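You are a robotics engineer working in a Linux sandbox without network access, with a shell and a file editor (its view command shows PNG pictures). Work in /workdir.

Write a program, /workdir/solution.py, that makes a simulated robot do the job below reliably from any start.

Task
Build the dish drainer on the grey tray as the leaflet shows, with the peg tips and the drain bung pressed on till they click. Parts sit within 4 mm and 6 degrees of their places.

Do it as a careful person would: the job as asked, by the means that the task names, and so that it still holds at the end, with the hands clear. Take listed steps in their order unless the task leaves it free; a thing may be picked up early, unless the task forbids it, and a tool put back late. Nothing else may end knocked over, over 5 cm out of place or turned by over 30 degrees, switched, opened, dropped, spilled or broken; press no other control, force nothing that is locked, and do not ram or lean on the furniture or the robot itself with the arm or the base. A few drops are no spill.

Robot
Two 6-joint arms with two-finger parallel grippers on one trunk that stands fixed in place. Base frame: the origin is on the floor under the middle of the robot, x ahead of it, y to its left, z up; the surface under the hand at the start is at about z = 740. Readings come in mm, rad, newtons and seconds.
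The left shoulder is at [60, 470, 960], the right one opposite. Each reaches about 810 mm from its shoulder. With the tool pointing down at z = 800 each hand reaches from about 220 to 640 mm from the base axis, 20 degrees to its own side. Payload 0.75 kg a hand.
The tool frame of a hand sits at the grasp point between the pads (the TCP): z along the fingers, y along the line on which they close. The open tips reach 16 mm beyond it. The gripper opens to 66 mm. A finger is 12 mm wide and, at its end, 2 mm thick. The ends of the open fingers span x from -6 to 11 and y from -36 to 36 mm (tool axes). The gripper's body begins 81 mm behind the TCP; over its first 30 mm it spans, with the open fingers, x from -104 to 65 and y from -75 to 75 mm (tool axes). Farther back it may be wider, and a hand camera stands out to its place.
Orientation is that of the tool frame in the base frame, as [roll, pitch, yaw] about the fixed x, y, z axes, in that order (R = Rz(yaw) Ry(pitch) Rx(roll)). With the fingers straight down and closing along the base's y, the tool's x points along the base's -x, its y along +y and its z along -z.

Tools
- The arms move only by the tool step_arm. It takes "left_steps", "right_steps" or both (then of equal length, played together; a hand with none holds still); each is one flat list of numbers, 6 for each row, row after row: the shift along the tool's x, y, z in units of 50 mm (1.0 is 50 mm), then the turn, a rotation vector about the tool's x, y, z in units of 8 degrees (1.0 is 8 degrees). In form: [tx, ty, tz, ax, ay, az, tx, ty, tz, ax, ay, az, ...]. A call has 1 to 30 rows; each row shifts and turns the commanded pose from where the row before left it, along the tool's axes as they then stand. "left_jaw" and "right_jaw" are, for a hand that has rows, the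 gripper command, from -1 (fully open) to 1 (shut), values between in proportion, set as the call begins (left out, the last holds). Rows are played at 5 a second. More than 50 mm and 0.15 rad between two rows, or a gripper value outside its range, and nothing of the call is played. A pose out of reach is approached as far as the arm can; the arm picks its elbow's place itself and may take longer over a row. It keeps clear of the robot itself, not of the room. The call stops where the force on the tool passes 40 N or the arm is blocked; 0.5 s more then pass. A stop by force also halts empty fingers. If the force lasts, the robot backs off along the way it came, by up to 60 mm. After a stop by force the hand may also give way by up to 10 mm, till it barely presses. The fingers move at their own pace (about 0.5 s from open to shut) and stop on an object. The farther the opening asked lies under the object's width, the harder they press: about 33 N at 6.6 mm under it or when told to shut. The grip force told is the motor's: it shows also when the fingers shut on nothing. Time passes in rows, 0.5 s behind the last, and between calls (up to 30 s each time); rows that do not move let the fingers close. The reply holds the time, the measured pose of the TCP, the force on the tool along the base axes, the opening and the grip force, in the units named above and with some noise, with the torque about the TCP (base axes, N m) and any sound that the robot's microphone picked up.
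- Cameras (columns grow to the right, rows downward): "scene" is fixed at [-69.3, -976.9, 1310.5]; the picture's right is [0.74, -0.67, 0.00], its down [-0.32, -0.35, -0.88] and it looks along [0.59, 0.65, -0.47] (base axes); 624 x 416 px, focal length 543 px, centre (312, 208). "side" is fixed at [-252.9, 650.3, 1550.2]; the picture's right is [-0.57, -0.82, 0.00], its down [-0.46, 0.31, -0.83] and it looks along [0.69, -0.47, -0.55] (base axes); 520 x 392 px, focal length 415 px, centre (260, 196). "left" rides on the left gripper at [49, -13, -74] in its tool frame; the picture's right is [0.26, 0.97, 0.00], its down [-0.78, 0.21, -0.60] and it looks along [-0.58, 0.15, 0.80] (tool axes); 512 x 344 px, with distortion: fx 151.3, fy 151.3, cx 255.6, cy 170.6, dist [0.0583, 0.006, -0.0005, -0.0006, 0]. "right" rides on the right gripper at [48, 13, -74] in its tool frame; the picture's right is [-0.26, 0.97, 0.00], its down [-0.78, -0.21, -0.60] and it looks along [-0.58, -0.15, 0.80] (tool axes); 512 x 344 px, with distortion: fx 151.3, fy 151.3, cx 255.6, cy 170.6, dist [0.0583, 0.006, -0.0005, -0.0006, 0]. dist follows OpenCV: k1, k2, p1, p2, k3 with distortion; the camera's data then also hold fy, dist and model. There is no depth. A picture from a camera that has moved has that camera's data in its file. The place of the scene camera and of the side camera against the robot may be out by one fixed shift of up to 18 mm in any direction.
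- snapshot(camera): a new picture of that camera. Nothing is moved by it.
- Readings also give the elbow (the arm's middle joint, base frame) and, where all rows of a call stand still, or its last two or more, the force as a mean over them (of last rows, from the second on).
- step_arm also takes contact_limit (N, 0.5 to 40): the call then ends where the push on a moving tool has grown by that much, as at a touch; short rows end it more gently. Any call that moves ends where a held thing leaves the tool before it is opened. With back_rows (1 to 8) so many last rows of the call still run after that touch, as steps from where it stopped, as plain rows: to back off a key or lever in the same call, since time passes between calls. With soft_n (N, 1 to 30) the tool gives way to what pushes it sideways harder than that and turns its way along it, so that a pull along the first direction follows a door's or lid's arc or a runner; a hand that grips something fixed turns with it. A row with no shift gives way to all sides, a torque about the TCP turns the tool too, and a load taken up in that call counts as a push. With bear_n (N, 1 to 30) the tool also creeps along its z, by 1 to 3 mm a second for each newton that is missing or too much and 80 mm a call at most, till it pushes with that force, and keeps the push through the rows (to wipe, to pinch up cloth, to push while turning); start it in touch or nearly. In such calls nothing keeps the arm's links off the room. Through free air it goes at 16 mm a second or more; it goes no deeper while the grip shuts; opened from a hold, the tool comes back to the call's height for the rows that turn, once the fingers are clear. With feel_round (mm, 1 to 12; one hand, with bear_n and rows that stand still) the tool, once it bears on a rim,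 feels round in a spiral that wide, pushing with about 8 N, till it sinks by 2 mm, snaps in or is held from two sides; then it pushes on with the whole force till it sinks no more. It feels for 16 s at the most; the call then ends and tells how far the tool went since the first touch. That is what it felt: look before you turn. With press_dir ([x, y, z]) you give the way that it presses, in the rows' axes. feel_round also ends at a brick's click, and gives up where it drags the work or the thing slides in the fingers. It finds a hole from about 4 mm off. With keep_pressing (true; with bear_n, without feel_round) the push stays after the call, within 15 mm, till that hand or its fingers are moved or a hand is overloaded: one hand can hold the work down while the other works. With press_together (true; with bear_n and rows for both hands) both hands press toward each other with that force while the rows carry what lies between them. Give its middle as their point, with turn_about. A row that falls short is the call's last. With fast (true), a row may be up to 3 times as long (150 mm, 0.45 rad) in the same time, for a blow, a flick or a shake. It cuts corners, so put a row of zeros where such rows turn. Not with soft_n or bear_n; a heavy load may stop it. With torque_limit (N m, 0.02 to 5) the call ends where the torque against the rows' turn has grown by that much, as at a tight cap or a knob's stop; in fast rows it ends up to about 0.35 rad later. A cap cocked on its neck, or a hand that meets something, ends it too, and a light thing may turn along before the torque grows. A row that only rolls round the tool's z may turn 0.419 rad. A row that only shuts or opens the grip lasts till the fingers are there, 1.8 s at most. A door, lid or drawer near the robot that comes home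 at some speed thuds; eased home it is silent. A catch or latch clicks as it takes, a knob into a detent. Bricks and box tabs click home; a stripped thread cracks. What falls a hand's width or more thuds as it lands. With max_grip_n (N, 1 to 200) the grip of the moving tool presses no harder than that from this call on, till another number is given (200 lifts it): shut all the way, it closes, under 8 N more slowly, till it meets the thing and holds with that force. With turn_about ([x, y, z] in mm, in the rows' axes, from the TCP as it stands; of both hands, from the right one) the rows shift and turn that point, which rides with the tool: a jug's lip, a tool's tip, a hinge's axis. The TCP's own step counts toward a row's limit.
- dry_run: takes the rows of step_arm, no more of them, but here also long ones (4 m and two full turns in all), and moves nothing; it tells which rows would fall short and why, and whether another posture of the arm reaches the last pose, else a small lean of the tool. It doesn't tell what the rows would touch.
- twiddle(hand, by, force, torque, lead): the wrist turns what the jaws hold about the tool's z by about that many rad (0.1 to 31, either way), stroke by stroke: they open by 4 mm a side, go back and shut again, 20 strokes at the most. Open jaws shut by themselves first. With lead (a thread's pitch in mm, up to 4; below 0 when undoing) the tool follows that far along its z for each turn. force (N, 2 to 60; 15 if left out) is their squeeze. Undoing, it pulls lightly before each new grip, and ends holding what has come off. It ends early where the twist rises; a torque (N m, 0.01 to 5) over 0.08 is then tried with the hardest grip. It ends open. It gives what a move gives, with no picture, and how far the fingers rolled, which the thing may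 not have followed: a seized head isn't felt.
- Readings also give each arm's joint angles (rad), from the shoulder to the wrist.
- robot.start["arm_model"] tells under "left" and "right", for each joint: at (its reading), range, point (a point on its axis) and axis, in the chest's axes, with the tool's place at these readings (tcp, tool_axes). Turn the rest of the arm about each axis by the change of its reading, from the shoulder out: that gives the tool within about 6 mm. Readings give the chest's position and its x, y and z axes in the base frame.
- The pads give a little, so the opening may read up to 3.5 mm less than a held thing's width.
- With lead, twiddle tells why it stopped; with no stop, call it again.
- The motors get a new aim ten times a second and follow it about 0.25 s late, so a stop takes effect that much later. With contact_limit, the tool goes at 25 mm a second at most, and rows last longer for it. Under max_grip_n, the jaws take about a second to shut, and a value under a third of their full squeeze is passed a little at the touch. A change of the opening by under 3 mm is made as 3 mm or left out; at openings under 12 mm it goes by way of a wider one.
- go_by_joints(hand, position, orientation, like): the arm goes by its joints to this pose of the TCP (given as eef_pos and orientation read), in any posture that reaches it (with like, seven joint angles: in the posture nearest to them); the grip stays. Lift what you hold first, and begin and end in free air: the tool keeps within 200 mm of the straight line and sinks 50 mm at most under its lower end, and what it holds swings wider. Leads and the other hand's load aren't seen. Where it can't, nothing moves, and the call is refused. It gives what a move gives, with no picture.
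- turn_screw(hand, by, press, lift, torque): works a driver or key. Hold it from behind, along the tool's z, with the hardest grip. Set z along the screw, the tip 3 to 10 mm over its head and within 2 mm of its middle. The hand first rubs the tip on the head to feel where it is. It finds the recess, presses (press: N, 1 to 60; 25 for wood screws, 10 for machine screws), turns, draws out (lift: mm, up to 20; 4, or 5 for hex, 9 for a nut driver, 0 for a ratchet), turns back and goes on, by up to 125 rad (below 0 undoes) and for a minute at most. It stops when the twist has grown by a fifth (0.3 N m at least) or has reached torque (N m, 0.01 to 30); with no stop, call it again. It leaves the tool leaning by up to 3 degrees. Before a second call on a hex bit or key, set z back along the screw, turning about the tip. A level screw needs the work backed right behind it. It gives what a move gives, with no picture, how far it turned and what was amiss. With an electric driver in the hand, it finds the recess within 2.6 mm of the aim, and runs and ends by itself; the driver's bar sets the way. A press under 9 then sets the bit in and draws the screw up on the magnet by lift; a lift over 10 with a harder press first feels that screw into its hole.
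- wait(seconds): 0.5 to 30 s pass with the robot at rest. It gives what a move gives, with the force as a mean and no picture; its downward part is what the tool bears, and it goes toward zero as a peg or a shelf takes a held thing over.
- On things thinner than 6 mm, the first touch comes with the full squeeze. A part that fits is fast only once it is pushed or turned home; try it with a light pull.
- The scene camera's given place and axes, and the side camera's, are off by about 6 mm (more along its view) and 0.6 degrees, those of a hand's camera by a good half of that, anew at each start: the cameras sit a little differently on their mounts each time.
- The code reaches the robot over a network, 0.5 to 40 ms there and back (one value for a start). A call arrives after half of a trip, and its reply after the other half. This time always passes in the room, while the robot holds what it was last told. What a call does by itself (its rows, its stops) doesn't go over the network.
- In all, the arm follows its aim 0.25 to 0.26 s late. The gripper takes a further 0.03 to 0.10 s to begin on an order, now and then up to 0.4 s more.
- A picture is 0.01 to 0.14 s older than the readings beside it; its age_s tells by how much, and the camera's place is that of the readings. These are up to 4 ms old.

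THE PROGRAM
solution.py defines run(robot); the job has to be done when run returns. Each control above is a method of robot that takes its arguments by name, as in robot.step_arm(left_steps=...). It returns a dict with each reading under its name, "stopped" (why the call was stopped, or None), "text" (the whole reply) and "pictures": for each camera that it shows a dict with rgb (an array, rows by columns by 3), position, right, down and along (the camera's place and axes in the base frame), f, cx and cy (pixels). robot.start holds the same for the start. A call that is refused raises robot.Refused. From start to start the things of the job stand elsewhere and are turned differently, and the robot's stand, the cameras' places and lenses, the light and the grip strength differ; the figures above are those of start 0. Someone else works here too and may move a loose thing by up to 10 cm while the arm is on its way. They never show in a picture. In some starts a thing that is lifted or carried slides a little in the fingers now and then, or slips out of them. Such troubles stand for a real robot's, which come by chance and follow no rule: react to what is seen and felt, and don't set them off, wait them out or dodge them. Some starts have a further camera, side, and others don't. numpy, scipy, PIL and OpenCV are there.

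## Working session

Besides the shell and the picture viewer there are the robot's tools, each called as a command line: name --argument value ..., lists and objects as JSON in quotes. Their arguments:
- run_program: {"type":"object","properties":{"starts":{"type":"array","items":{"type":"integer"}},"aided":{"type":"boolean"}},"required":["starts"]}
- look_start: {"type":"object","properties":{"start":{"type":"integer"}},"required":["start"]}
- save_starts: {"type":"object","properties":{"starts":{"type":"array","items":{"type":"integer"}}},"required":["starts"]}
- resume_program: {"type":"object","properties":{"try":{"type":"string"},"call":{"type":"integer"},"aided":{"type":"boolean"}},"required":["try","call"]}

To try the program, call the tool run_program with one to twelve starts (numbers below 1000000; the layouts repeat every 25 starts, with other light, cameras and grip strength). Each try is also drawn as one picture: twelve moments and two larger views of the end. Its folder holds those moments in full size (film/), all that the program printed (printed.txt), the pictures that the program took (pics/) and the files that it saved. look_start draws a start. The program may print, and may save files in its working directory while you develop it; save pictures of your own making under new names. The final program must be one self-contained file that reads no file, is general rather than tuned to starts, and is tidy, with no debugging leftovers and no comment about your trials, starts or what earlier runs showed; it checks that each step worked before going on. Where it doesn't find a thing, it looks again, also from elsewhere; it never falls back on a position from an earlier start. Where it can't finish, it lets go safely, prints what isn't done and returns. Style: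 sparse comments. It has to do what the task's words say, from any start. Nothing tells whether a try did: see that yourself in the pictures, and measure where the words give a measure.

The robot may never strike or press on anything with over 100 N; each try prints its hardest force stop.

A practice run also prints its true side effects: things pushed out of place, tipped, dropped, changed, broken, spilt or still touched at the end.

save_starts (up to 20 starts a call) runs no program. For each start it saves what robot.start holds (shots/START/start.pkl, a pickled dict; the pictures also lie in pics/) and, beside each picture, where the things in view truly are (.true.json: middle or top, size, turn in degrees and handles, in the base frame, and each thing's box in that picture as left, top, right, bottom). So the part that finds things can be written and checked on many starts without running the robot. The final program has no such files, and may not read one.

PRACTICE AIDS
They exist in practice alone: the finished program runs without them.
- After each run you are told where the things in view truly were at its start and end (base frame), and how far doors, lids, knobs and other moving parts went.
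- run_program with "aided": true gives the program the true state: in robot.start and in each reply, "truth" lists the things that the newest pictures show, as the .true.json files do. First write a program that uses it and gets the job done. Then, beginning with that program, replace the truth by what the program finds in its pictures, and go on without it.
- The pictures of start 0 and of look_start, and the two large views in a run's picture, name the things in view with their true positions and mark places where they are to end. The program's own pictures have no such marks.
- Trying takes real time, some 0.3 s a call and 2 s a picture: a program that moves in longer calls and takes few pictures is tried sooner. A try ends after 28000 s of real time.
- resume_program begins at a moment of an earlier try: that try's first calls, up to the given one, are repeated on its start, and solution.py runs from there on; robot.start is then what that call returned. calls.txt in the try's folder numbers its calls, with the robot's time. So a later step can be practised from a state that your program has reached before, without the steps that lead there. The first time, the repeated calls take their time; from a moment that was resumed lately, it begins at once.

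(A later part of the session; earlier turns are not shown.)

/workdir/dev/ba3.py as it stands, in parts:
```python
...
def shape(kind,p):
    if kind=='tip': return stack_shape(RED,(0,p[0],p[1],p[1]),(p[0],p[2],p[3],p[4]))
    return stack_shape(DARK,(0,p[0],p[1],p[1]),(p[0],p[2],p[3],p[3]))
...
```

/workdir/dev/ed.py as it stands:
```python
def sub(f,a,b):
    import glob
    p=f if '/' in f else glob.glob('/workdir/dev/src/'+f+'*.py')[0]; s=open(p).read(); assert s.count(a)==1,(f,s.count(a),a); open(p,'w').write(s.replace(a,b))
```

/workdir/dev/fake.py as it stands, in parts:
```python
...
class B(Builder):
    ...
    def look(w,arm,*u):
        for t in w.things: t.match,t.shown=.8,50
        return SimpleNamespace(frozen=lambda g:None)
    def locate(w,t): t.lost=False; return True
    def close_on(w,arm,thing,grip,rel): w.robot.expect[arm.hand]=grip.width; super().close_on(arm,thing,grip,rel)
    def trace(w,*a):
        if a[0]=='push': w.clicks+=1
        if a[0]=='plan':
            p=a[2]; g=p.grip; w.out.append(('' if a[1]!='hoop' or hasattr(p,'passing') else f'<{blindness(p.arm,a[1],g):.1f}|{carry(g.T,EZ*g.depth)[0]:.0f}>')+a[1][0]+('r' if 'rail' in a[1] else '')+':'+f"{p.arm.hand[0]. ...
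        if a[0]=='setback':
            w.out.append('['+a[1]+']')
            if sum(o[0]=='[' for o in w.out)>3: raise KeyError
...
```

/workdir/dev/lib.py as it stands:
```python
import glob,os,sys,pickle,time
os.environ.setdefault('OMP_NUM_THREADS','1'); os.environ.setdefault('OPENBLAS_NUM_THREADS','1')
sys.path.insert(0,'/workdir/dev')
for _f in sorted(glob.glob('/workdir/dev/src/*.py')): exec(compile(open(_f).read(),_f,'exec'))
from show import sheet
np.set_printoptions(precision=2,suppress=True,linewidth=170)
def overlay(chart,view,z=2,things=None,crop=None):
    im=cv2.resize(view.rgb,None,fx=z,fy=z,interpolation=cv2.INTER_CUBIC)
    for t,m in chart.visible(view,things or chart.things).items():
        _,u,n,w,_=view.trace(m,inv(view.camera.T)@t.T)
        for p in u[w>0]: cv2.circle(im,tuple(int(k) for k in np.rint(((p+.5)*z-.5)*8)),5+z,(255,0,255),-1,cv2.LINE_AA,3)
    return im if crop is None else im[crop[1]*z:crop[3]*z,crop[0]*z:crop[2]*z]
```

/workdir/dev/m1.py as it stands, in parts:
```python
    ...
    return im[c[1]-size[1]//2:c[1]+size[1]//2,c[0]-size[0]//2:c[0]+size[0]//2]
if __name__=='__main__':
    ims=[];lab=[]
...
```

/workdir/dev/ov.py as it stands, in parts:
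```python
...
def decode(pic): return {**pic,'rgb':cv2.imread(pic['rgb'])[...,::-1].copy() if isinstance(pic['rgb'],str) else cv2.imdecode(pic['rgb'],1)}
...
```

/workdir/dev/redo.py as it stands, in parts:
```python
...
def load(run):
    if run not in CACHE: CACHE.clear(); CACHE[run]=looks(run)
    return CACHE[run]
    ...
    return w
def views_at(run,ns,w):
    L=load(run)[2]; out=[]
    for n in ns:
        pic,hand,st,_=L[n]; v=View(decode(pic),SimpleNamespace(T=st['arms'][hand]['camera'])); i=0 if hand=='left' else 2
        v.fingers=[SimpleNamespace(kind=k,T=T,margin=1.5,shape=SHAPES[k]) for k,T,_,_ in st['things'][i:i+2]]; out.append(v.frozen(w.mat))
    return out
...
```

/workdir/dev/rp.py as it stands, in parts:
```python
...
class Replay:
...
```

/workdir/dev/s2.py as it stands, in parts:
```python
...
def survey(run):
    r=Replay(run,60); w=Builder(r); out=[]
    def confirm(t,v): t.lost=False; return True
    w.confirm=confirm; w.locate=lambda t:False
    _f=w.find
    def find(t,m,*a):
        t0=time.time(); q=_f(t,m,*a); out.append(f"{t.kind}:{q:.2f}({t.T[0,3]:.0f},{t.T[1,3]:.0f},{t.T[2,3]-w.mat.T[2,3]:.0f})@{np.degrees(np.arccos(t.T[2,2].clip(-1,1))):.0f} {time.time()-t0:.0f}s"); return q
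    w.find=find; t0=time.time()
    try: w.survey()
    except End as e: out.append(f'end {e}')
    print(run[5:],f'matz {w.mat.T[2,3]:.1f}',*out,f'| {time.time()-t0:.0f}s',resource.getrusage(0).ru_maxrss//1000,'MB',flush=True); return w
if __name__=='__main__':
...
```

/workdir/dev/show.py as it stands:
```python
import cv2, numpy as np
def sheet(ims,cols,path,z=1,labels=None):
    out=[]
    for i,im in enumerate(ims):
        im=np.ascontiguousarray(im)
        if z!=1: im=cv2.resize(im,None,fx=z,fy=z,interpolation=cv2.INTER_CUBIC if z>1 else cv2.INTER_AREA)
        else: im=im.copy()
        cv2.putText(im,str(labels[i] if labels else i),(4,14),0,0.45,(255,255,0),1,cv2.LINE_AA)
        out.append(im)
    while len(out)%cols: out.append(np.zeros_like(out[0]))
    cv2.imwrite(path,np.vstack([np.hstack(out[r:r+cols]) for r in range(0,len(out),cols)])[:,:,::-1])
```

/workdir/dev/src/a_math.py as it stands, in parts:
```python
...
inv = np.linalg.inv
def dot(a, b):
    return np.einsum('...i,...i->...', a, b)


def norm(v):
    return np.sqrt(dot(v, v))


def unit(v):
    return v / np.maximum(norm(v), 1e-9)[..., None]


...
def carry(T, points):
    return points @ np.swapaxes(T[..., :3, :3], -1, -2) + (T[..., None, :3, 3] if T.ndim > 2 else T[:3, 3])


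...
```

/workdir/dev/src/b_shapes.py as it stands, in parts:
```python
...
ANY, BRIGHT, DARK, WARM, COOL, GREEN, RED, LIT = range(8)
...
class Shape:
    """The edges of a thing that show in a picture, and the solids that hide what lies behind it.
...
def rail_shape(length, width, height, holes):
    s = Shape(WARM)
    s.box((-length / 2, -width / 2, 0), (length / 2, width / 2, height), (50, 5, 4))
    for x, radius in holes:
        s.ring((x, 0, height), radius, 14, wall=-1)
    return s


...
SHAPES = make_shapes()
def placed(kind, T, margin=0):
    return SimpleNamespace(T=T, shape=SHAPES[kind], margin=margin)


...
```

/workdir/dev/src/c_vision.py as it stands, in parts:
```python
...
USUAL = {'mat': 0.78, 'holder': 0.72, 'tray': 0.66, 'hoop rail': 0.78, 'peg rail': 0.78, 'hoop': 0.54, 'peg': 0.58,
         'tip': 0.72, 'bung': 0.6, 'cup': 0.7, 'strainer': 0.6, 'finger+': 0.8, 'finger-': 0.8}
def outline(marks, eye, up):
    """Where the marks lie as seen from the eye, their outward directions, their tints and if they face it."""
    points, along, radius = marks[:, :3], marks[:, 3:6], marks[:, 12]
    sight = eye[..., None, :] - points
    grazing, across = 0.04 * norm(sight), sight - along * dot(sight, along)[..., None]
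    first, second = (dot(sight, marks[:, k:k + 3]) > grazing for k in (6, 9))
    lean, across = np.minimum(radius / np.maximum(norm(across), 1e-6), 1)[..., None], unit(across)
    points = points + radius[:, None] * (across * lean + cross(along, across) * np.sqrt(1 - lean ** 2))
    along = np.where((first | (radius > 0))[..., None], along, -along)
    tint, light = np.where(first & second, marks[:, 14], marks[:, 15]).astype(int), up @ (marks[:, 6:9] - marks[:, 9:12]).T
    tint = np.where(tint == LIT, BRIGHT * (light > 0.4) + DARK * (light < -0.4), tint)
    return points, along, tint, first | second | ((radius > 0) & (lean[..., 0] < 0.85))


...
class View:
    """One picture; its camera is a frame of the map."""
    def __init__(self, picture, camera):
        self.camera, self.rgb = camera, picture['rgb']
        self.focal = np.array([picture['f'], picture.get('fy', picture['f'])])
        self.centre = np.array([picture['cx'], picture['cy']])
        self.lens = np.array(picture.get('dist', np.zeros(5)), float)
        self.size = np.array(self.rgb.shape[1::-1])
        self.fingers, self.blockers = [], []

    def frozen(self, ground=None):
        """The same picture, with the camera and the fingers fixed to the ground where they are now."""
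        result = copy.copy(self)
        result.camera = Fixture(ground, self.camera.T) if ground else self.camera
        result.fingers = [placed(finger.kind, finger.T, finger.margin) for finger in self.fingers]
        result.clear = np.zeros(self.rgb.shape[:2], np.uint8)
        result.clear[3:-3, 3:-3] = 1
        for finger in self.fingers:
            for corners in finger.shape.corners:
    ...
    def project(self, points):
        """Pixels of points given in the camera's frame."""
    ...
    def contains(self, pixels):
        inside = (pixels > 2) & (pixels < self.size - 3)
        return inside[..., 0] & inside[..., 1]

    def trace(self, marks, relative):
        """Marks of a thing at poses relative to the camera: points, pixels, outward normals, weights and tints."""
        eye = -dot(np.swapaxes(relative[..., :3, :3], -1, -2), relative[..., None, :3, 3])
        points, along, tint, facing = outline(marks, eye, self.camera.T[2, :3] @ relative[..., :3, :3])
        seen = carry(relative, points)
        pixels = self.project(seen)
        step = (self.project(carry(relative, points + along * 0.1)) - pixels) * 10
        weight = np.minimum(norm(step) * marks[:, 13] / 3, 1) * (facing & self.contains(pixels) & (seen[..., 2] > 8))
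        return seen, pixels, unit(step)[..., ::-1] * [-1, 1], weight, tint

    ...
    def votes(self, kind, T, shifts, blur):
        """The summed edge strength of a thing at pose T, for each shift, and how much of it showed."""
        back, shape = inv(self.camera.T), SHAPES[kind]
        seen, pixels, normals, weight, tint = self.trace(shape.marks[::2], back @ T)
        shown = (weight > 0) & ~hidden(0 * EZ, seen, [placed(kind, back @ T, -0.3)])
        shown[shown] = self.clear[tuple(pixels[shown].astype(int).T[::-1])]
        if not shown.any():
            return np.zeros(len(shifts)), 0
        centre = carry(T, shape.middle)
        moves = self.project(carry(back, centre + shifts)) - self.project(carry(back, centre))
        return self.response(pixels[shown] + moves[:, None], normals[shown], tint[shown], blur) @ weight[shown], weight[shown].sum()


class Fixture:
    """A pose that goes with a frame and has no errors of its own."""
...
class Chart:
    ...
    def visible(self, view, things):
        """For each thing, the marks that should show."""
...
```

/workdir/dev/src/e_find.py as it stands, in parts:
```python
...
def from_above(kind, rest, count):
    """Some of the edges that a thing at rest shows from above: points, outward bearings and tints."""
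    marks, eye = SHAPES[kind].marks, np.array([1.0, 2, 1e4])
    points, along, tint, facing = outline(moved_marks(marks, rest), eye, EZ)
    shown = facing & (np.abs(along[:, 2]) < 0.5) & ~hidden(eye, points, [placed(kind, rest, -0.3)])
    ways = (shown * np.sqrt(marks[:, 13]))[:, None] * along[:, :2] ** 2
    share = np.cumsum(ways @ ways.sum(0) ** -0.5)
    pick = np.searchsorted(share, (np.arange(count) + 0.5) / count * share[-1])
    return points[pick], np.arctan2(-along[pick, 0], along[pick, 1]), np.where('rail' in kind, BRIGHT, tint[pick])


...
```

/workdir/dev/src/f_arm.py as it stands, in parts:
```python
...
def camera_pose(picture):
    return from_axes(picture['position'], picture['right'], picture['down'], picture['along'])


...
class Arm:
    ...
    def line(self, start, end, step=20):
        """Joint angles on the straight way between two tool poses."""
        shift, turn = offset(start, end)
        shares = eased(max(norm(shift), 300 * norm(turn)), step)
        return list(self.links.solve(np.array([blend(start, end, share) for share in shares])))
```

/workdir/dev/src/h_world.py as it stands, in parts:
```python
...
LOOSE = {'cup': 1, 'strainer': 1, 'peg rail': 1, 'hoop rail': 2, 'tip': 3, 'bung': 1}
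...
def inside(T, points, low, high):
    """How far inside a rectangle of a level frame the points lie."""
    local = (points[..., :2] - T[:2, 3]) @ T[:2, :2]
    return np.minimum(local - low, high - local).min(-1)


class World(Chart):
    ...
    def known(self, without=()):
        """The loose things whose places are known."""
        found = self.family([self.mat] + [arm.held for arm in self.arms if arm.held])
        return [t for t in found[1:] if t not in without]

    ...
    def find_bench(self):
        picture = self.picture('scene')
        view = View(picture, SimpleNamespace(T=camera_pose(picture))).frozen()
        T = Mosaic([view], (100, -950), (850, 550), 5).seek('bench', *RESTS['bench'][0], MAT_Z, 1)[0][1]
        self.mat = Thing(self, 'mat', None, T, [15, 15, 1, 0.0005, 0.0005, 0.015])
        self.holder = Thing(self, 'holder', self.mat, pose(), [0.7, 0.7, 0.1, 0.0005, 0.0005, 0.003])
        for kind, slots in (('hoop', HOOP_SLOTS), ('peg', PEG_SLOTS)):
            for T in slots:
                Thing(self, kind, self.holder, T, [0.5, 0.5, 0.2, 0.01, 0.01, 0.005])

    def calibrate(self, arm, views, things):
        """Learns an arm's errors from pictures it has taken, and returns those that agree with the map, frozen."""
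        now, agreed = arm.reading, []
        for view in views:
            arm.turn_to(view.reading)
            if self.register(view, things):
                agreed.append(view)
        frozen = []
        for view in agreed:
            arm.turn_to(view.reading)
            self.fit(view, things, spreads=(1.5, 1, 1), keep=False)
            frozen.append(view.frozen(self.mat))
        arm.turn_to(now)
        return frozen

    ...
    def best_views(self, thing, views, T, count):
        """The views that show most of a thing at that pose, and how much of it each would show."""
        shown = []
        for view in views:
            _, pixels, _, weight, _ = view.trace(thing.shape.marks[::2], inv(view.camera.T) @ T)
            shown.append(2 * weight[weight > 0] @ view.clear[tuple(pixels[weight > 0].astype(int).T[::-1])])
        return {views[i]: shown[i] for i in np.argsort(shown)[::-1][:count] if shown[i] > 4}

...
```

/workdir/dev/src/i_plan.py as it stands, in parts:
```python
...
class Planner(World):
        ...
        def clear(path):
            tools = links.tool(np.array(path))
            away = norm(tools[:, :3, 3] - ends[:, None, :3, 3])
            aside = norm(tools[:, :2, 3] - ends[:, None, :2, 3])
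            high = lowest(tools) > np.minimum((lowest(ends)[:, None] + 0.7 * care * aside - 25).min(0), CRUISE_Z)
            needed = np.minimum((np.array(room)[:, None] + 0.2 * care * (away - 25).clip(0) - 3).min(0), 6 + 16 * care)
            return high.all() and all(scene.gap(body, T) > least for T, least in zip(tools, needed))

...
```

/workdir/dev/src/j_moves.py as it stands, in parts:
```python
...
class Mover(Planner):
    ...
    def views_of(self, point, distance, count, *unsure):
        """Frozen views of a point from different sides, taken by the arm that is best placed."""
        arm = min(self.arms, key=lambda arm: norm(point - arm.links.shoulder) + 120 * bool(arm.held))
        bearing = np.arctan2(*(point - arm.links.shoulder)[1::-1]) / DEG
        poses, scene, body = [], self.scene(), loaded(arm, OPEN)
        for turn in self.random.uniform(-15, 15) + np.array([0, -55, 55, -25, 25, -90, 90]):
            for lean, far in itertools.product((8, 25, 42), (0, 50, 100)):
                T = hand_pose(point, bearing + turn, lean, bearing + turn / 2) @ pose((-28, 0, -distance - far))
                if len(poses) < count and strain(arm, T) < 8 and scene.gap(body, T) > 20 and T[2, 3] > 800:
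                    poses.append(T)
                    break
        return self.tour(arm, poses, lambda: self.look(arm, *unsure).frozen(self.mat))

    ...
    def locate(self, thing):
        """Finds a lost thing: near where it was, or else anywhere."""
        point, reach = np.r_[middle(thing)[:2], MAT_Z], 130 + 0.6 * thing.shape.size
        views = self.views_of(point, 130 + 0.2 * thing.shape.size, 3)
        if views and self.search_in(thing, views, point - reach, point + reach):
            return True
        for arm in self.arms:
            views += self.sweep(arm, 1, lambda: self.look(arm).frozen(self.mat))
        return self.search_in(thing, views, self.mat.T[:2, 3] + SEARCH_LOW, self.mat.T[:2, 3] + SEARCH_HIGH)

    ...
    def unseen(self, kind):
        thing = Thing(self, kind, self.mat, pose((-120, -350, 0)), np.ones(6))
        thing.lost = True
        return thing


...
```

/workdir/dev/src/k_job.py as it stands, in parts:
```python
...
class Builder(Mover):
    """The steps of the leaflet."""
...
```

View /workdir/dev/v/a.png

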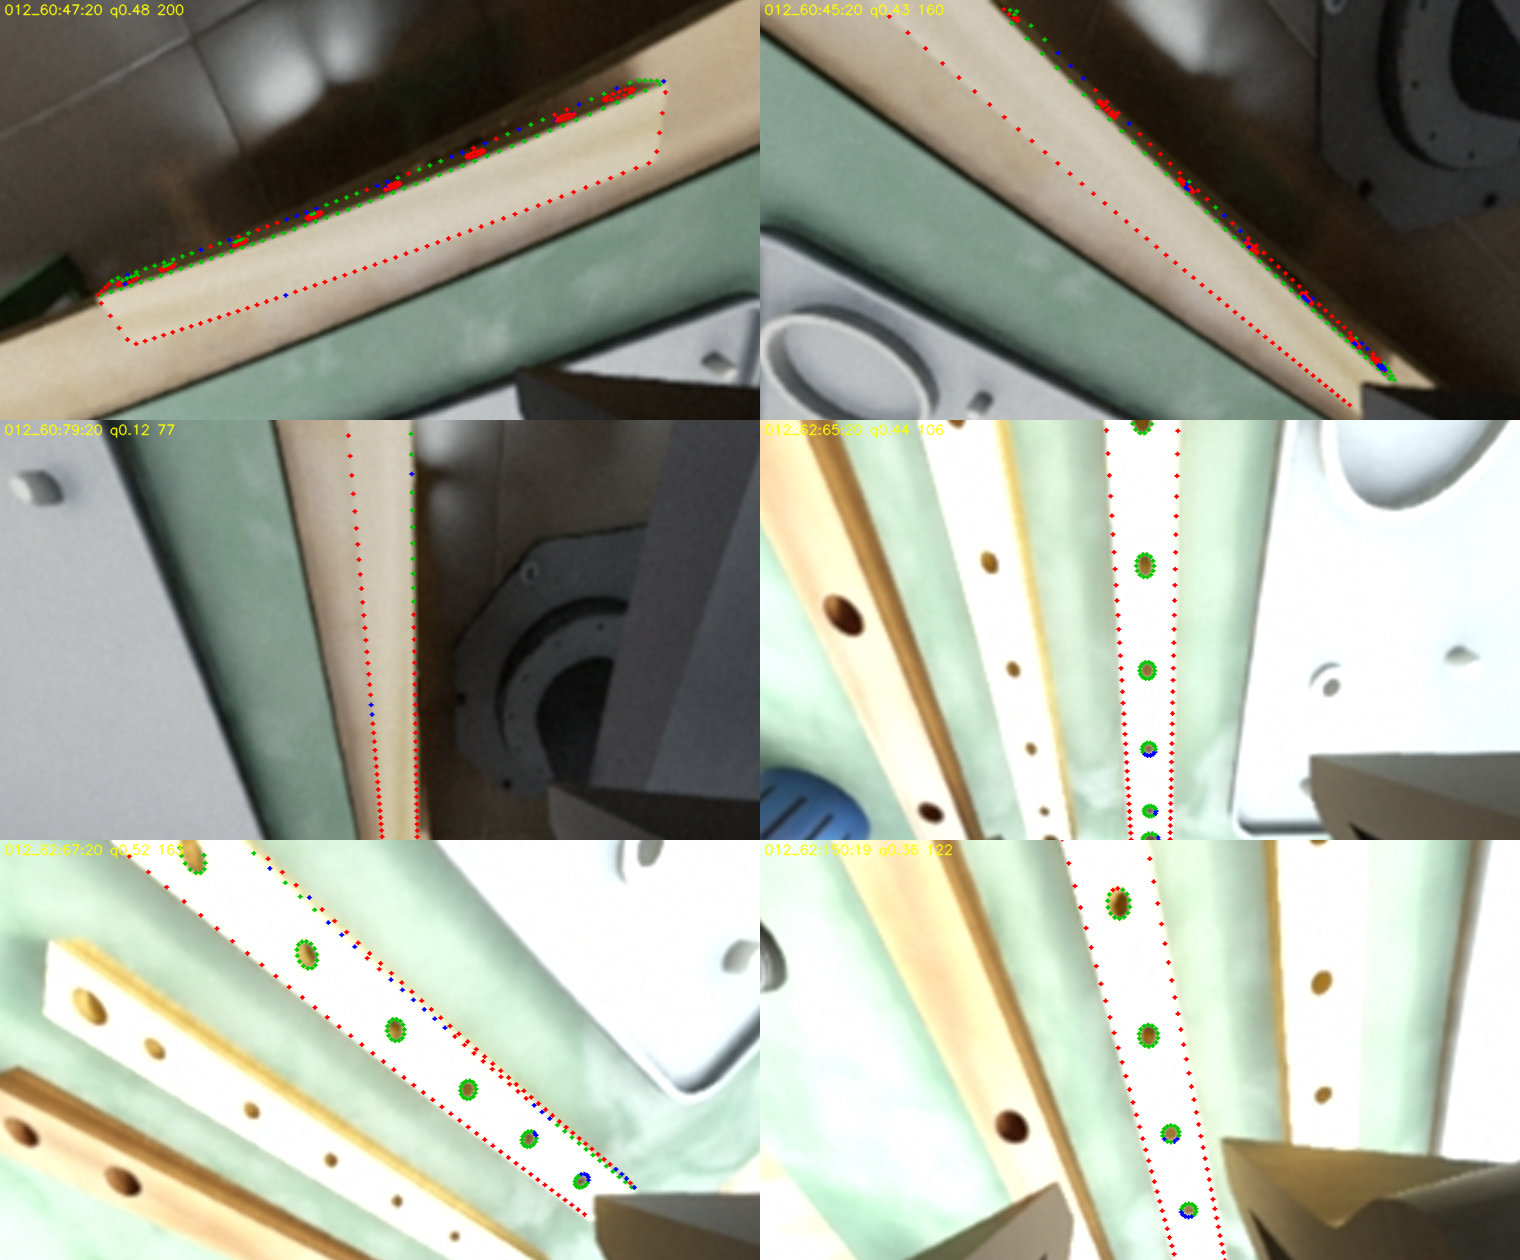

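```bash
cd /workdir; cat > dev/m2.py <<'E'
import sys; sys.path.insert(0,'/workdir/dev')
from lib import *
from collections import defaultdict
K=['mat','holder','tray','hoop rail','peg rail','hoop','peg','tip','bung','cup','strainer']
print(' '*11,*[f'{k:>9}' for k in K])
for run in sys.argv[1:]:
    if not os.path.exists(run+'/log.pkl'): continue
    s,log=pickle.load(open(run+'/log.pkl','rb')); Q=defaultdict(list)
    for l in log:
        if l[0]=='note' and l[2]=='look' and l[1]<350:
            for (k,T,m,sh),lost in zip(l[4]['things'],l[4]['lost']):
                if not lost and sh>14+SHAPES[k].size/8: Q[k].append(m*sh/USUAL[k]/(sh+3))
    print(run[-11:],*[f'{np.percentile(Q[k],10):.2f}/{np.median(Q[k]):.2f}' if len(Q[k])>3 else ' '*9 for k in K])
E
python dev/m2.py runs/011* runs/012*
```

```text
                  mat    holder      tray hoop rail  peg rail      hoop       peg       tip      bung       cup  strainerTraceback (most recent call last):
  File "/workdir/dev/m2.py", line 12, in <module>
    if not lost and sh>14+SHAPES[k].size/8: Q[k].append(m*sh/USUAL[k]/(sh+3))
                          ^^^^^^^^^^^^^^
  File "/workdir/dev/src/b_shapes.py", line 23, in size
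    return np.ptp(self.probes[:, :3], axis=0).max()
           ~~~~~~^^^^^^^^^^^^^^^^^^^^^^^^^^^^
    return _methods._ptp(a, axis=axis, out=out, **kwargs)
           ~~~~~~~~~~~~~^^^^^^^^^^^^^^^^^^^^^^^^^^^^^^^^^
    umr_maximum(a, axis, None, out, keepdims),
    ~~~~~~~~~~~^^^^^^^^^^^^^^^^^^^^^^^^^^^^^^
ValueError: zero-size array to reduction operation maximum which has no identity
```

```bash
cd /workdir; sed -i 's/sh>14+SHAPES\[k\].size\/8/sh>(40 if k in("mat","holder","tray","hoop rail","peg rail") else 18)/' dev/m2.py; python dev/m2.py runs/011* runs/012*
```

```text
                  mat    holder      tray hoop rail  peg rail      hoop       peg       tip      bung       cup  strainer
011_start28 0.80/0.95 0.48/0.70 0.64/0.90 0.73/0.87 0.63/0.84 0.56/0.86 0.77/0.90 0.79/0.90 0.75/0.80 0.59/0.75 0.55/0.65
012_start51 0.64/0.95 0.48/1.04 0.89/1.04 0.85/1.04 0.85/1.01 0.66/1.04 0.86/1.04 0.98/1.02           0.89/1.04 0.76/0.84
012_start54 0.76/0.96 0.62/0.96 0.89/1.14 0.75/0.99 0.78/1.08 0.79/1.04 0.75/0.94 0.80/0.99           0.64/1.04 0.76/0.89
012_start60 0.78/1.04 0.74/0.97 0.88/1.01 0.87/0.97 0.78/0.93 0.80/1.05 0.76/0.86 0.72/0.88 0.48/0.54 0.51/0.80 0.60/0.79
012_start62 0.62/0.85 0.87/1.06 0.70/0.88 0.60/0.80 0.93/1.06 0.94/1.05 0.76/0.90 0.73/0.84 0.90/0.98 0.71/0.83 0.60/0.71
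012_start67 0.78/0.93 0.64/0.92 0.72/0.96 0.73/0.87 0.72/0.93 0.51/0.97 0.69/0.89 0.53/0.84           0.68/0.94 0.60/0.77
012_start68 0.76/1.00 0.43/0.70 0.76/0.99 0.76/1.01 0.46/0.89 0.76/0.97 0.72/0.91 0.71/0.86 0.90/0.97 0.56/0.92 0.57/0.81
012_start71 0.71/0.96 0.68/0.87 0.89/1.07 0.64/0.90 0.87/1.00 0.72/1.09 0.66/0.80 0.71/0.81           0.81/0.96 0.68/0.91
012_start73 0.81/1.03 0.70/0.84 0.93/1.02 0.72/0.90 0.71/0.95 0.79/1.00 0.76/1.00 0.83/0.96           0.72/0.88 0.71/0.77
```

```bash
cd /workdir/dev; cat > /tmp/e2.py <<'E'
from ed import sub
sub('b_','''ANY, BRIGHT, DARK, WARM, COOL, GREEN, RED, LIT = range(8)
TINTS = np.array([[0, 0, 0], [1, 1, 1], [-1, -1, -1], [3, 1, -4], [-1, -2, 3], [-3, 3, 0], [3, -3, 0]], np.float32) / 3''',
'''ANY, BRIGHT, DARK, WARM, PALE, COOL, GREEN, RED, LIT = range(9)
TINTS = np.array([[0, 0, 0], [1, 1, 1], [-1, -1, -1], [3, 1, -4], [4, 2.5, -1.5], [-1, -2, 3], [-3, 3, 0], [3, -3, 0]], np.float32) / 3''')
sub('b_','''def rail_shape(length, width, height, holes):
    s = Shape(WARM)''','''def rail_shape(tint, length, width, height, holes):
    s = Shape(tint)''')
sub('b_','''from the middle of the hoops."""
    s = Shape(WARM)''','''from the middle of the hoops."""
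    s = Shape(PALE)''')
sub('b_',"rail_shape(230,","rail_shape(PALE, 230,")
sub('b_',"rail_shape(260,","rail_shape(WARM, 260,")
sub('c_','''    tint, light = np.where(first & second, marks[:, 14], marks[:, 15]).astype(int), up @ (marks[:, 6:9] - marks[:, 9:12]).T
    tint = np.where(tint == LIT, BRIGHT * (light > 0.4) + DARK * (light < -0.4), tint)
''','''    tint = np.where(first & second, marks[:, 14], marks[:, 15]).astype(int)
    light = first * (up @ marks[:, 6:9].T) - second * (up @ marks[:, 9:12].T)
    tint = np.where(tint == LIT, BRIGHT * (light > 0.4) + DARK * (light < -0.4), tint)
    tint[(tint == PALE) & (np.abs(light) < 0.7)] = WARM
''')
E
PYTHONPATH=. python /tmp/e2.py; cd ..; python dev/m1.py 012_60:47:20 012_60:45:20 012_60:79:20 012_62:65:20 012_62:67:20 012_62:150:19
```

```text
(no output)
```

View /workdir/dev/v/a.png

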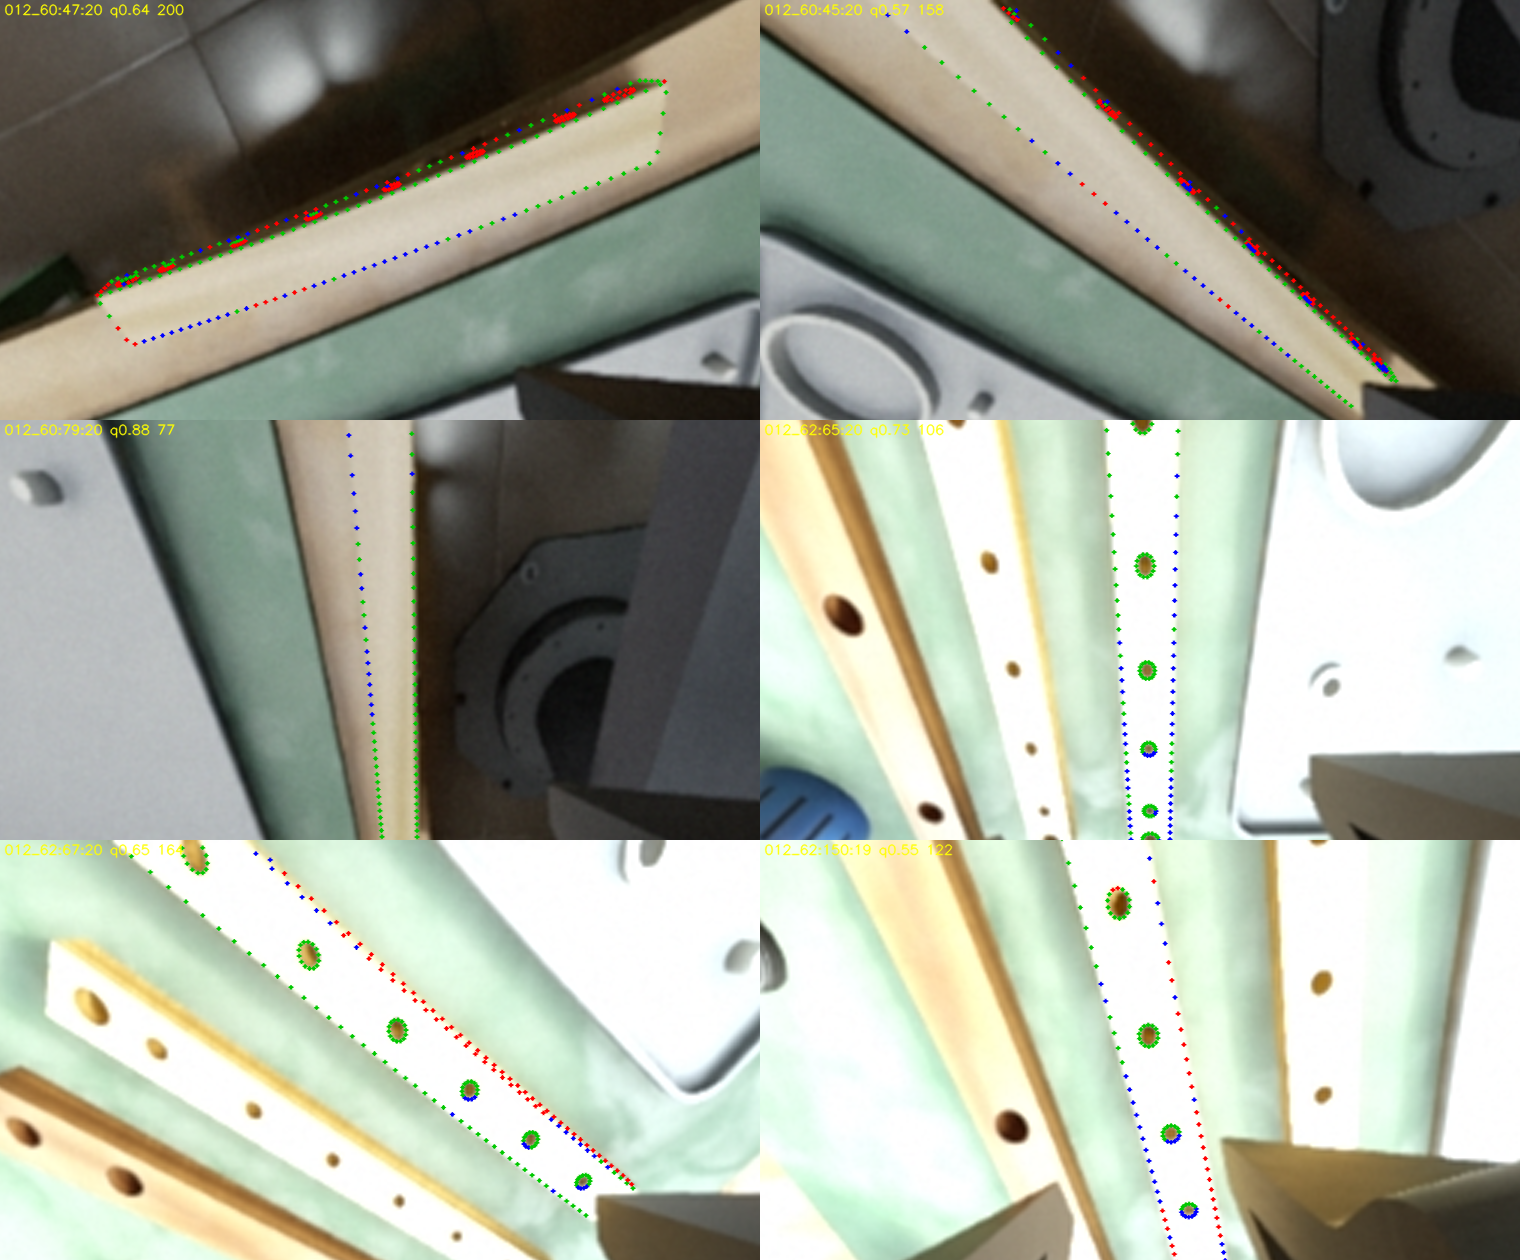

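```bash
cd /workdir/dev; cat > /tmp/e3.py <<'E'
from ed import sub
sub('c_','''    """Where the marks lie as seen from the eye, their outward directions, their tints and if they face it."""''','''    """Where the marks lie as seen from the eye, their outward directions, their tints and how plainly they face it."""''')
sub('c_','''    grazing, across = 0.04 * norm(sight), sight - along * dot(sight, along)[..., None]
    first, second = (dot(sight, marks[:, k:k + 3]) > grazing for k in (6, 9))
''','''    across = sight - along * dot(sight, along)[..., None]
    slants = np.array([dot(unit(sight), marks[:, k:k + 3]) for k in (6, 9)])
    first, second = slants > 0.04
    plain = np.where((slants > 0.04) & (slants < 0.15), 0.3, 1).prod(0)
''')
sub('c_','''    return points, along, tint, first | second | ((radius > 0) & (lean[..., 0] < 0.85))''','''    return points, along, tint, plain * (first | second | ((radius > 0) & (lean[..., 0] < 0.85)))''')
sub('e_','shown = facing & (np','shown = (facing > 0) & (np')
sub('c_','''        self.size = np.array(self.rgb.shape[1::-1])
        self.fingers, self.blockers = [], []

    def frozen(self, ground=None):
        """The same picture, with the camera and the fingers fixed to the ground where they are now."""
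        result = copy.copy(self)
        result.camera = Fixture(ground, self.camera.T) if ground else self.camera
        result.fingers = [placed(finger.kind, finger.T, finger.margin) for finger in self.fingers]
        result.clear = np.zeros(self.rgb.shape[:2], np.uint8)
        result.clear[3:-3, 3:-3] = 1
''','''        self.clear = np.pad(np.ones(np.subtract(self.rgb.shape[:2], 6), np.uint8), 3)
        self.fingers, self.blockers = [], []

    def frozen(self, ground, explained):
        """The same picture, with the camera fixed to the ground and with the fingers and the explained pixels struck out."""
        result = copy.copy(self)
        result.camera, result.clear = Fixture(ground, self.camera.T), self.clear.copy()
        result.fingers = [placed(finger.kind, finger.T, finger.margin) for finger in self.fingers]
        result.clear[tuple(explained.round().astype(int).T[::-1])] = 0
''')
sub('c_','''        inside = (pixels > 2) & (pixels < self.size - 3)
        return inside[..., 0] & inside[..., 1]
''','''        found = cv2.remap(self.clear, np.float32(pixels, ndmin=3), None, cv2.INTER_NEAREST) if pixels.size else np.zeros(0)
        return found.reshape(pixels.shape[:-1]) > 0
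'''.replace('np.float32(pixels, ndmin=3)','np.array(pixels, np.float32, ndmin=3)'))
sub('c_','''* (facing & self.contains(pixels) & (seen[..., 2] > 8))''','''* facing * (self.contains(pixels) & (seen[..., 2] > 8))''')
sub('c_','''        shown[shown] = self.clear[tuple(pixels[shown].astype(int).T[::-1])]
''','')
sub('h_','''        shown = []
        for view in views:
            _, pixels, _, weight, _ = view.trace(thing.shape.marks[::2], inv(view.camera.T) @ T)
            shown.append(2 * weight[weight > 0] @ view.clear[tuple(pixels[weight > 0].astype(int).T[::-1])])
''','''        shown = [2 * view.trace(thing.shape.marks[::2], inv(view.camera.T) @ T)[3].sum() for view in views]
''')
sub('h_',"View(picture, SimpleNamespace(T=camera_pose(picture))).frozen()","View(picture, SimpleNamespace(T=camera_pose(picture)))")
sub('h_',"frozen.append(view.frozen(self.mat))","frozen.append(self.freeze(view))")
sub('h_','''    def calibrate(''','''    def freeze(self, view):
        """A view to seek things in: what the known things explain is left out."""
        shown = self.visible(view, [self.mat] + self.known())
        return view.frozen(self.mat, np.vstack([view.trace(marks, inv(view.camera.T) @ t.T)[1] for t, marks in shown.items()]))

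    def calibrate(''')
sub('j_',"lambda: self.look(arm, *unsure).frozen(self.mat))","lambda: self.freeze(self.look(arm, *unsure)))")
sub('j_',"lambda: self.look(arm).frozen(self.mat))","lambda: self.freeze(self.look(arm)))")
sub('/workdir/dev/redo.py',"out.append(v.frozen(w.mat))","out.append(w.freeze(v) if freeze else v)")
sub('/workdir/dev/redo.py',"def views_at(run,ns,w):","def views_at(run,ns,w,freeze=False):")
sub('/workdir/dev/redo.py',"v=View(decode(pic),SimpleNamespace(T=st['arms'][hand]['camera'])); i=0","v=View(decode(pic),Fixture(w.mat,st['arms'][hand]['camera'])); v.size=np.array([512,344]); i=0")
sub('/workdir/dev/fake.py',"        return SimpleNamespace(frozen=lambda g:None)\n","    def freeze(w,v): pass\n")
E
PYTHONPATH=. python /tmp/e3.py; cd ..; grep -n "\.size" dev/src/* | grep -v "shape.size"; python dev/m1.py 012_60:47:20 012_60:45:20 012_60:79:20 012_62:65:20 012_62:67:20 012_62:150:19
cat > dev/s3.py <<'E'
"""Survey offline + phantom scores."""
from rp import *
def survey(run):
    r=Replay(run,60); w=Builder(r); out=[]; M=[]
    def confirm(t,v): t.lost=False; return True
    w.confirm=confirm; w.locate=lambda t:False
    _f=w.find
    def find(t,m,*a):
        q=_f(t,m,*a); M.append(m); out.append(f"{t.kind[:5]}:{q:.2f}({t.T[0,3]:.0f},{t.T[1,3]:.0f},{t.T[2,3]-w.mat.T[2,3]:.0f})"+f"@{np.degrees(np.arccos(t.T[2,2].clip(-1,1))):.0f}"*int(t.T[2,2]<.995)); return q
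    w.find=find; t0=time.time()
    try:
        w.survey(); out.append('\n      phantoms'); m=M[-1]
        for k in LOOSE: t=w.unseen(k); find(t,m); w.things.remove(t)
    except End as e: out.append(f'end {e}')
    print(run[5:].replace('start',''),*out,f'| {time.time()-t0:.0f}s',flush=True); return w
if __name__=='__main__':
    for run in sys.argv[1:]: survey('runs/'+run)
E
ls runs/011*/log.pkl; (python dev/s3.py 012_start{60,51,54,67} > /tmp/s0.txt 2>&1 & python dev/s3.py 012_start{62,68,71,73} 011_start28 > /tmp/s1.txt 2>&1; wait); cat /tmp/s0.txt /tmp/s1.txt
```

```text
dev/src/c_vision.py:113:        found = cv2.remap(self.clear, np.array(pixels, np.float32, ndmin=3), None, cv2.INTER_NEAREST) if pixels.size else np.zeros(0)
runs/011_start28/log.pkl
012_60 tray:0.85(480,-265,-0) cup:0.84(646,-665,-4) strai:0.85(416,-661,-0) peg r:0.91(482,-584,-1) hoop :1.03(507,-533,-0) hoop :0.82(288,-281,1)@90 tip:0.98(315,-34,1) tip:0.98(316,-72,1) tip:0.85(296,18,-10) bung:0.75(309,-602,-6)@19 
      phantoms cup:0.50(684,-341,15)@89 strai:0.48(661,-302,16)@92 peg r:0.43(491,-551,24)@90 hoop :0.33(286,-39,1)@90 tip:0.77(254,-273,0)@92 bung:0.66(692,-297,11)@146 | 79s
012_51 tray:1.00(476,-209,-0) cup:1.09(642,-564,-0) strai:0.90(327,-566,0) peg r:1.08(479,-497,-0) hoop :1.17(474,-384,-0) hoop :1.09(477,-439,0) tip:1.03(306,142,0) tip:0.99(345,231,0) tip:1.08(360,17,0) bung:0.94(316,-505,0)@7 
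      phantoms cup:0.56(678,-9,8)@44 strai:0.53(659,19,14)@90 peg r:0.30(287,79,3)@90 hoop :0.37(285,122,1)@90 tip:0.39(345,231,-10) bung:0.57(694,-56,1)@56 | 81s
012_54 tray:1.03(463,-211,-0) cup:1.06(614,-625,0) strai:1.08(305,-351,0) peg r:1.14(459,-531,0) hoop :1.17(460,-418,0) hoop :1.16(460,-474,0) tip:0.99(312,198,0) tip:1.03(319,-21,0) tip:0.96(328,73,0) bung:1.18(278,-511,2)@91 
      phantoms cup:0.43(755,-281,18)@75 strai:0.64(746,-68,22)@106 peg r:0.18(533,-246,13)@90 hoop :0.22(275,-459,-10) tip:0.58(660,52,-1)@90 bung:0.71(729,-227,11)@150 | 77s
012_67 tray:0.92(482,-256,-0) cup:0.83(657,-640,-6)@15 strai:0.81(407,-658,0) peg r:1.01(461,-578,0) hoop :1.10(479,-460,1) hoop :1.09(478,-516,1) tip:0.99(381,-32,0) tip:0.88(320,-154,1) tip:0.62(281,-59,9)@167 bung:0.67(295,-650,3)@95 
      phantoms cup:0.32(483,-529,29)@76 strai:0.46(580,-105,24)@100 peg r:0.20(405,-566,13)@90 hoop :0.27(281,45,-10) tip:0.44(319,-156,-8) bung:0.61(462,-496,12)@58 | 113s
012_62 tray:0.78(417,-266,-0) cup:0.81(518,-661,1) strai:0.88(269,-355,0) peg r:0.89(417,-584,-0) hoop :0.86(417,-526,0) hoop :0.82(417,-471,0) tip:0.95(322,58,0) tip:0.91(264,-68,0) tip:0.91(288,134,1) bung:0.75(342,-650,13)@117 
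      phantoms cup:0.45(146,145,16)@73 strai:0.52(667,-291,11)@73 peg r:0.04(229,-488,-10) hoop :0.30(236,-65,-8)@92 tip:0.35(186,-217,0)@89 bung:0.55(666,-181,-4)@31 | 80s
012_68 tray:1.04(443,-252,-0) cup:1.00(605,-660,-0) strai:0.90(385,-640,-0) peg r:1.02(475,-580,-0) hoop :1.14(475,-466,-0) hoop :1.08(474,-522,1) tip:0.84(298,88,-10) tip:0.82(364,119,0) tip:0.64(280,100,-0)@77 bung:1.07(536,-667,1) 
      phantoms cup:0.59(652,-326,8)@43 strai:0.57(674,-232,2)@32 peg r:0.08(282,-587,-10) hoop :0.30(674,-195,-15)@16 tip:0.51(709,-325,-1)@60 bung:0.73(749,-169,10)@136 | 87s
012_71 tray:0.84(478,-157,0) cup:0.87(651,-559,-5)@16 strai:0.92(319,-563,0) peg r:0.94(475,-475,0) hoop :1.11(476,-362,0) hoop :1.00(298,-324,-10) tip:1.03(329,171,0) tip:0.99(339,108,0) tip:0.96(302,226,-10) bung:0.95(509,-528,2) 
      phantoms cup:0.37(690,-83,53)@123 strai:0.48(319,-567,-8) peg r:0.18(283,-334,-10) hoop :0.30(293,-549,1)@90 tip:0.54(339,109,-10) bung:0.56(725,-217,-1)@51 | 92s
012_73 tray:1.07(504,-185,0) cup:1.04(608,-560,0) strai:1.03(407,-561,0) peg r:1.03(508,-484,-1) hoop :1.12(509,-370,0) hoop :1.10(509,-426,-0) tip:0.99(404,27,0) tip:0.93(352,78,1) tip:0.87(332,-48,-10) bung:0.67(326,-560,3)@94 
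      phantoms cup:0.54(768,-330,20)@95 strai:0.49(763,-282,8)@89 peg r:0.15(571,-252,13)@90 hoop :0.27(328,-2,1)@90 tip:0.44(597,-51,6)@44 bung:0.54(781,-191,-1)@10 | 99s
011_28 tray:0.77(474,-263,-0) cup:0.84(607,-671,-0) strai:0.84(370,-675,0) peg r:0.82(509,-585,-0) hoop :1.03(472,-469,-0) hoop :1.00(472,-524,1) tip:1.04(335,51,0) tip:0.92(313,-46,0) tip:0.78(294,-128,-9) bung:0.71(276,-683,5)@108 
      phantoms cup:0.31(505,-540,16)@67 strai:0.50(565,-154,33)@109 peg r:0.10(277,41,-7)@9 hoop :0.22(546,-230,11)@90 tip:0.45(335,51,-10) bung:0.47(764,-255,11)@135 | 103s
```

```bash
cd /workdir; cat > dev/m3.py <<'E'
from rp import *
ims=[]
for run in sys.argv[1:]:
    r=Replay('runs/'+run,60); w=Builder(r); V=[]
    def si(t,views,*a): V.extend(views); raise End
    w.search_in=si
    try: w.survey()
    except End: pass
    g=np.moveaxis(np.mgrid[260:-400:-1.5,300:-900:-1.5],0,-1); P=carry(w.mat.T,np.dstack([g,np.full(g.shape[:2],-10.)]).reshape(-1,3)).reshape(*g.shape[:2],3)
    tot=np.zeros(g.shape[:2]+(3,)); ws=np.zeros(g.shape[:2])
    for v in V:
        seen=carry(inv(v.camera.T),P); u=v.project(seen).astype(np.float32); k=cv2.remap(cv2.dilate(v.clear,np.ones((9,9),np.uint8)),u,None,0)*(seen[...,2]>20)/norm(seen)**8
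        tot+=cv2.remap(v.rgb,u,None,1)*k[...,None]; ws+=k
    im=(tot/(ws[...,None]+1e-40)).astype(np.uint8)
    for x in (-350,-300,-250,100,150,200): cv2.line(im,(0,int((260-x)/1.5)),(800,int((260-x)/1.5)),(255,0,0),1); cv2.putText(im,str(x),(2,int((260-x)/1.5)-2),0,.4,(255,255,0))
    ims.append(im)
sheet(ims,2,'dev/v/a.png',labels=sys.argv[1:])
E
python dev/m3.py 012_start60 012_start54 012_start73 012_start68
```

```text
(no output)
```

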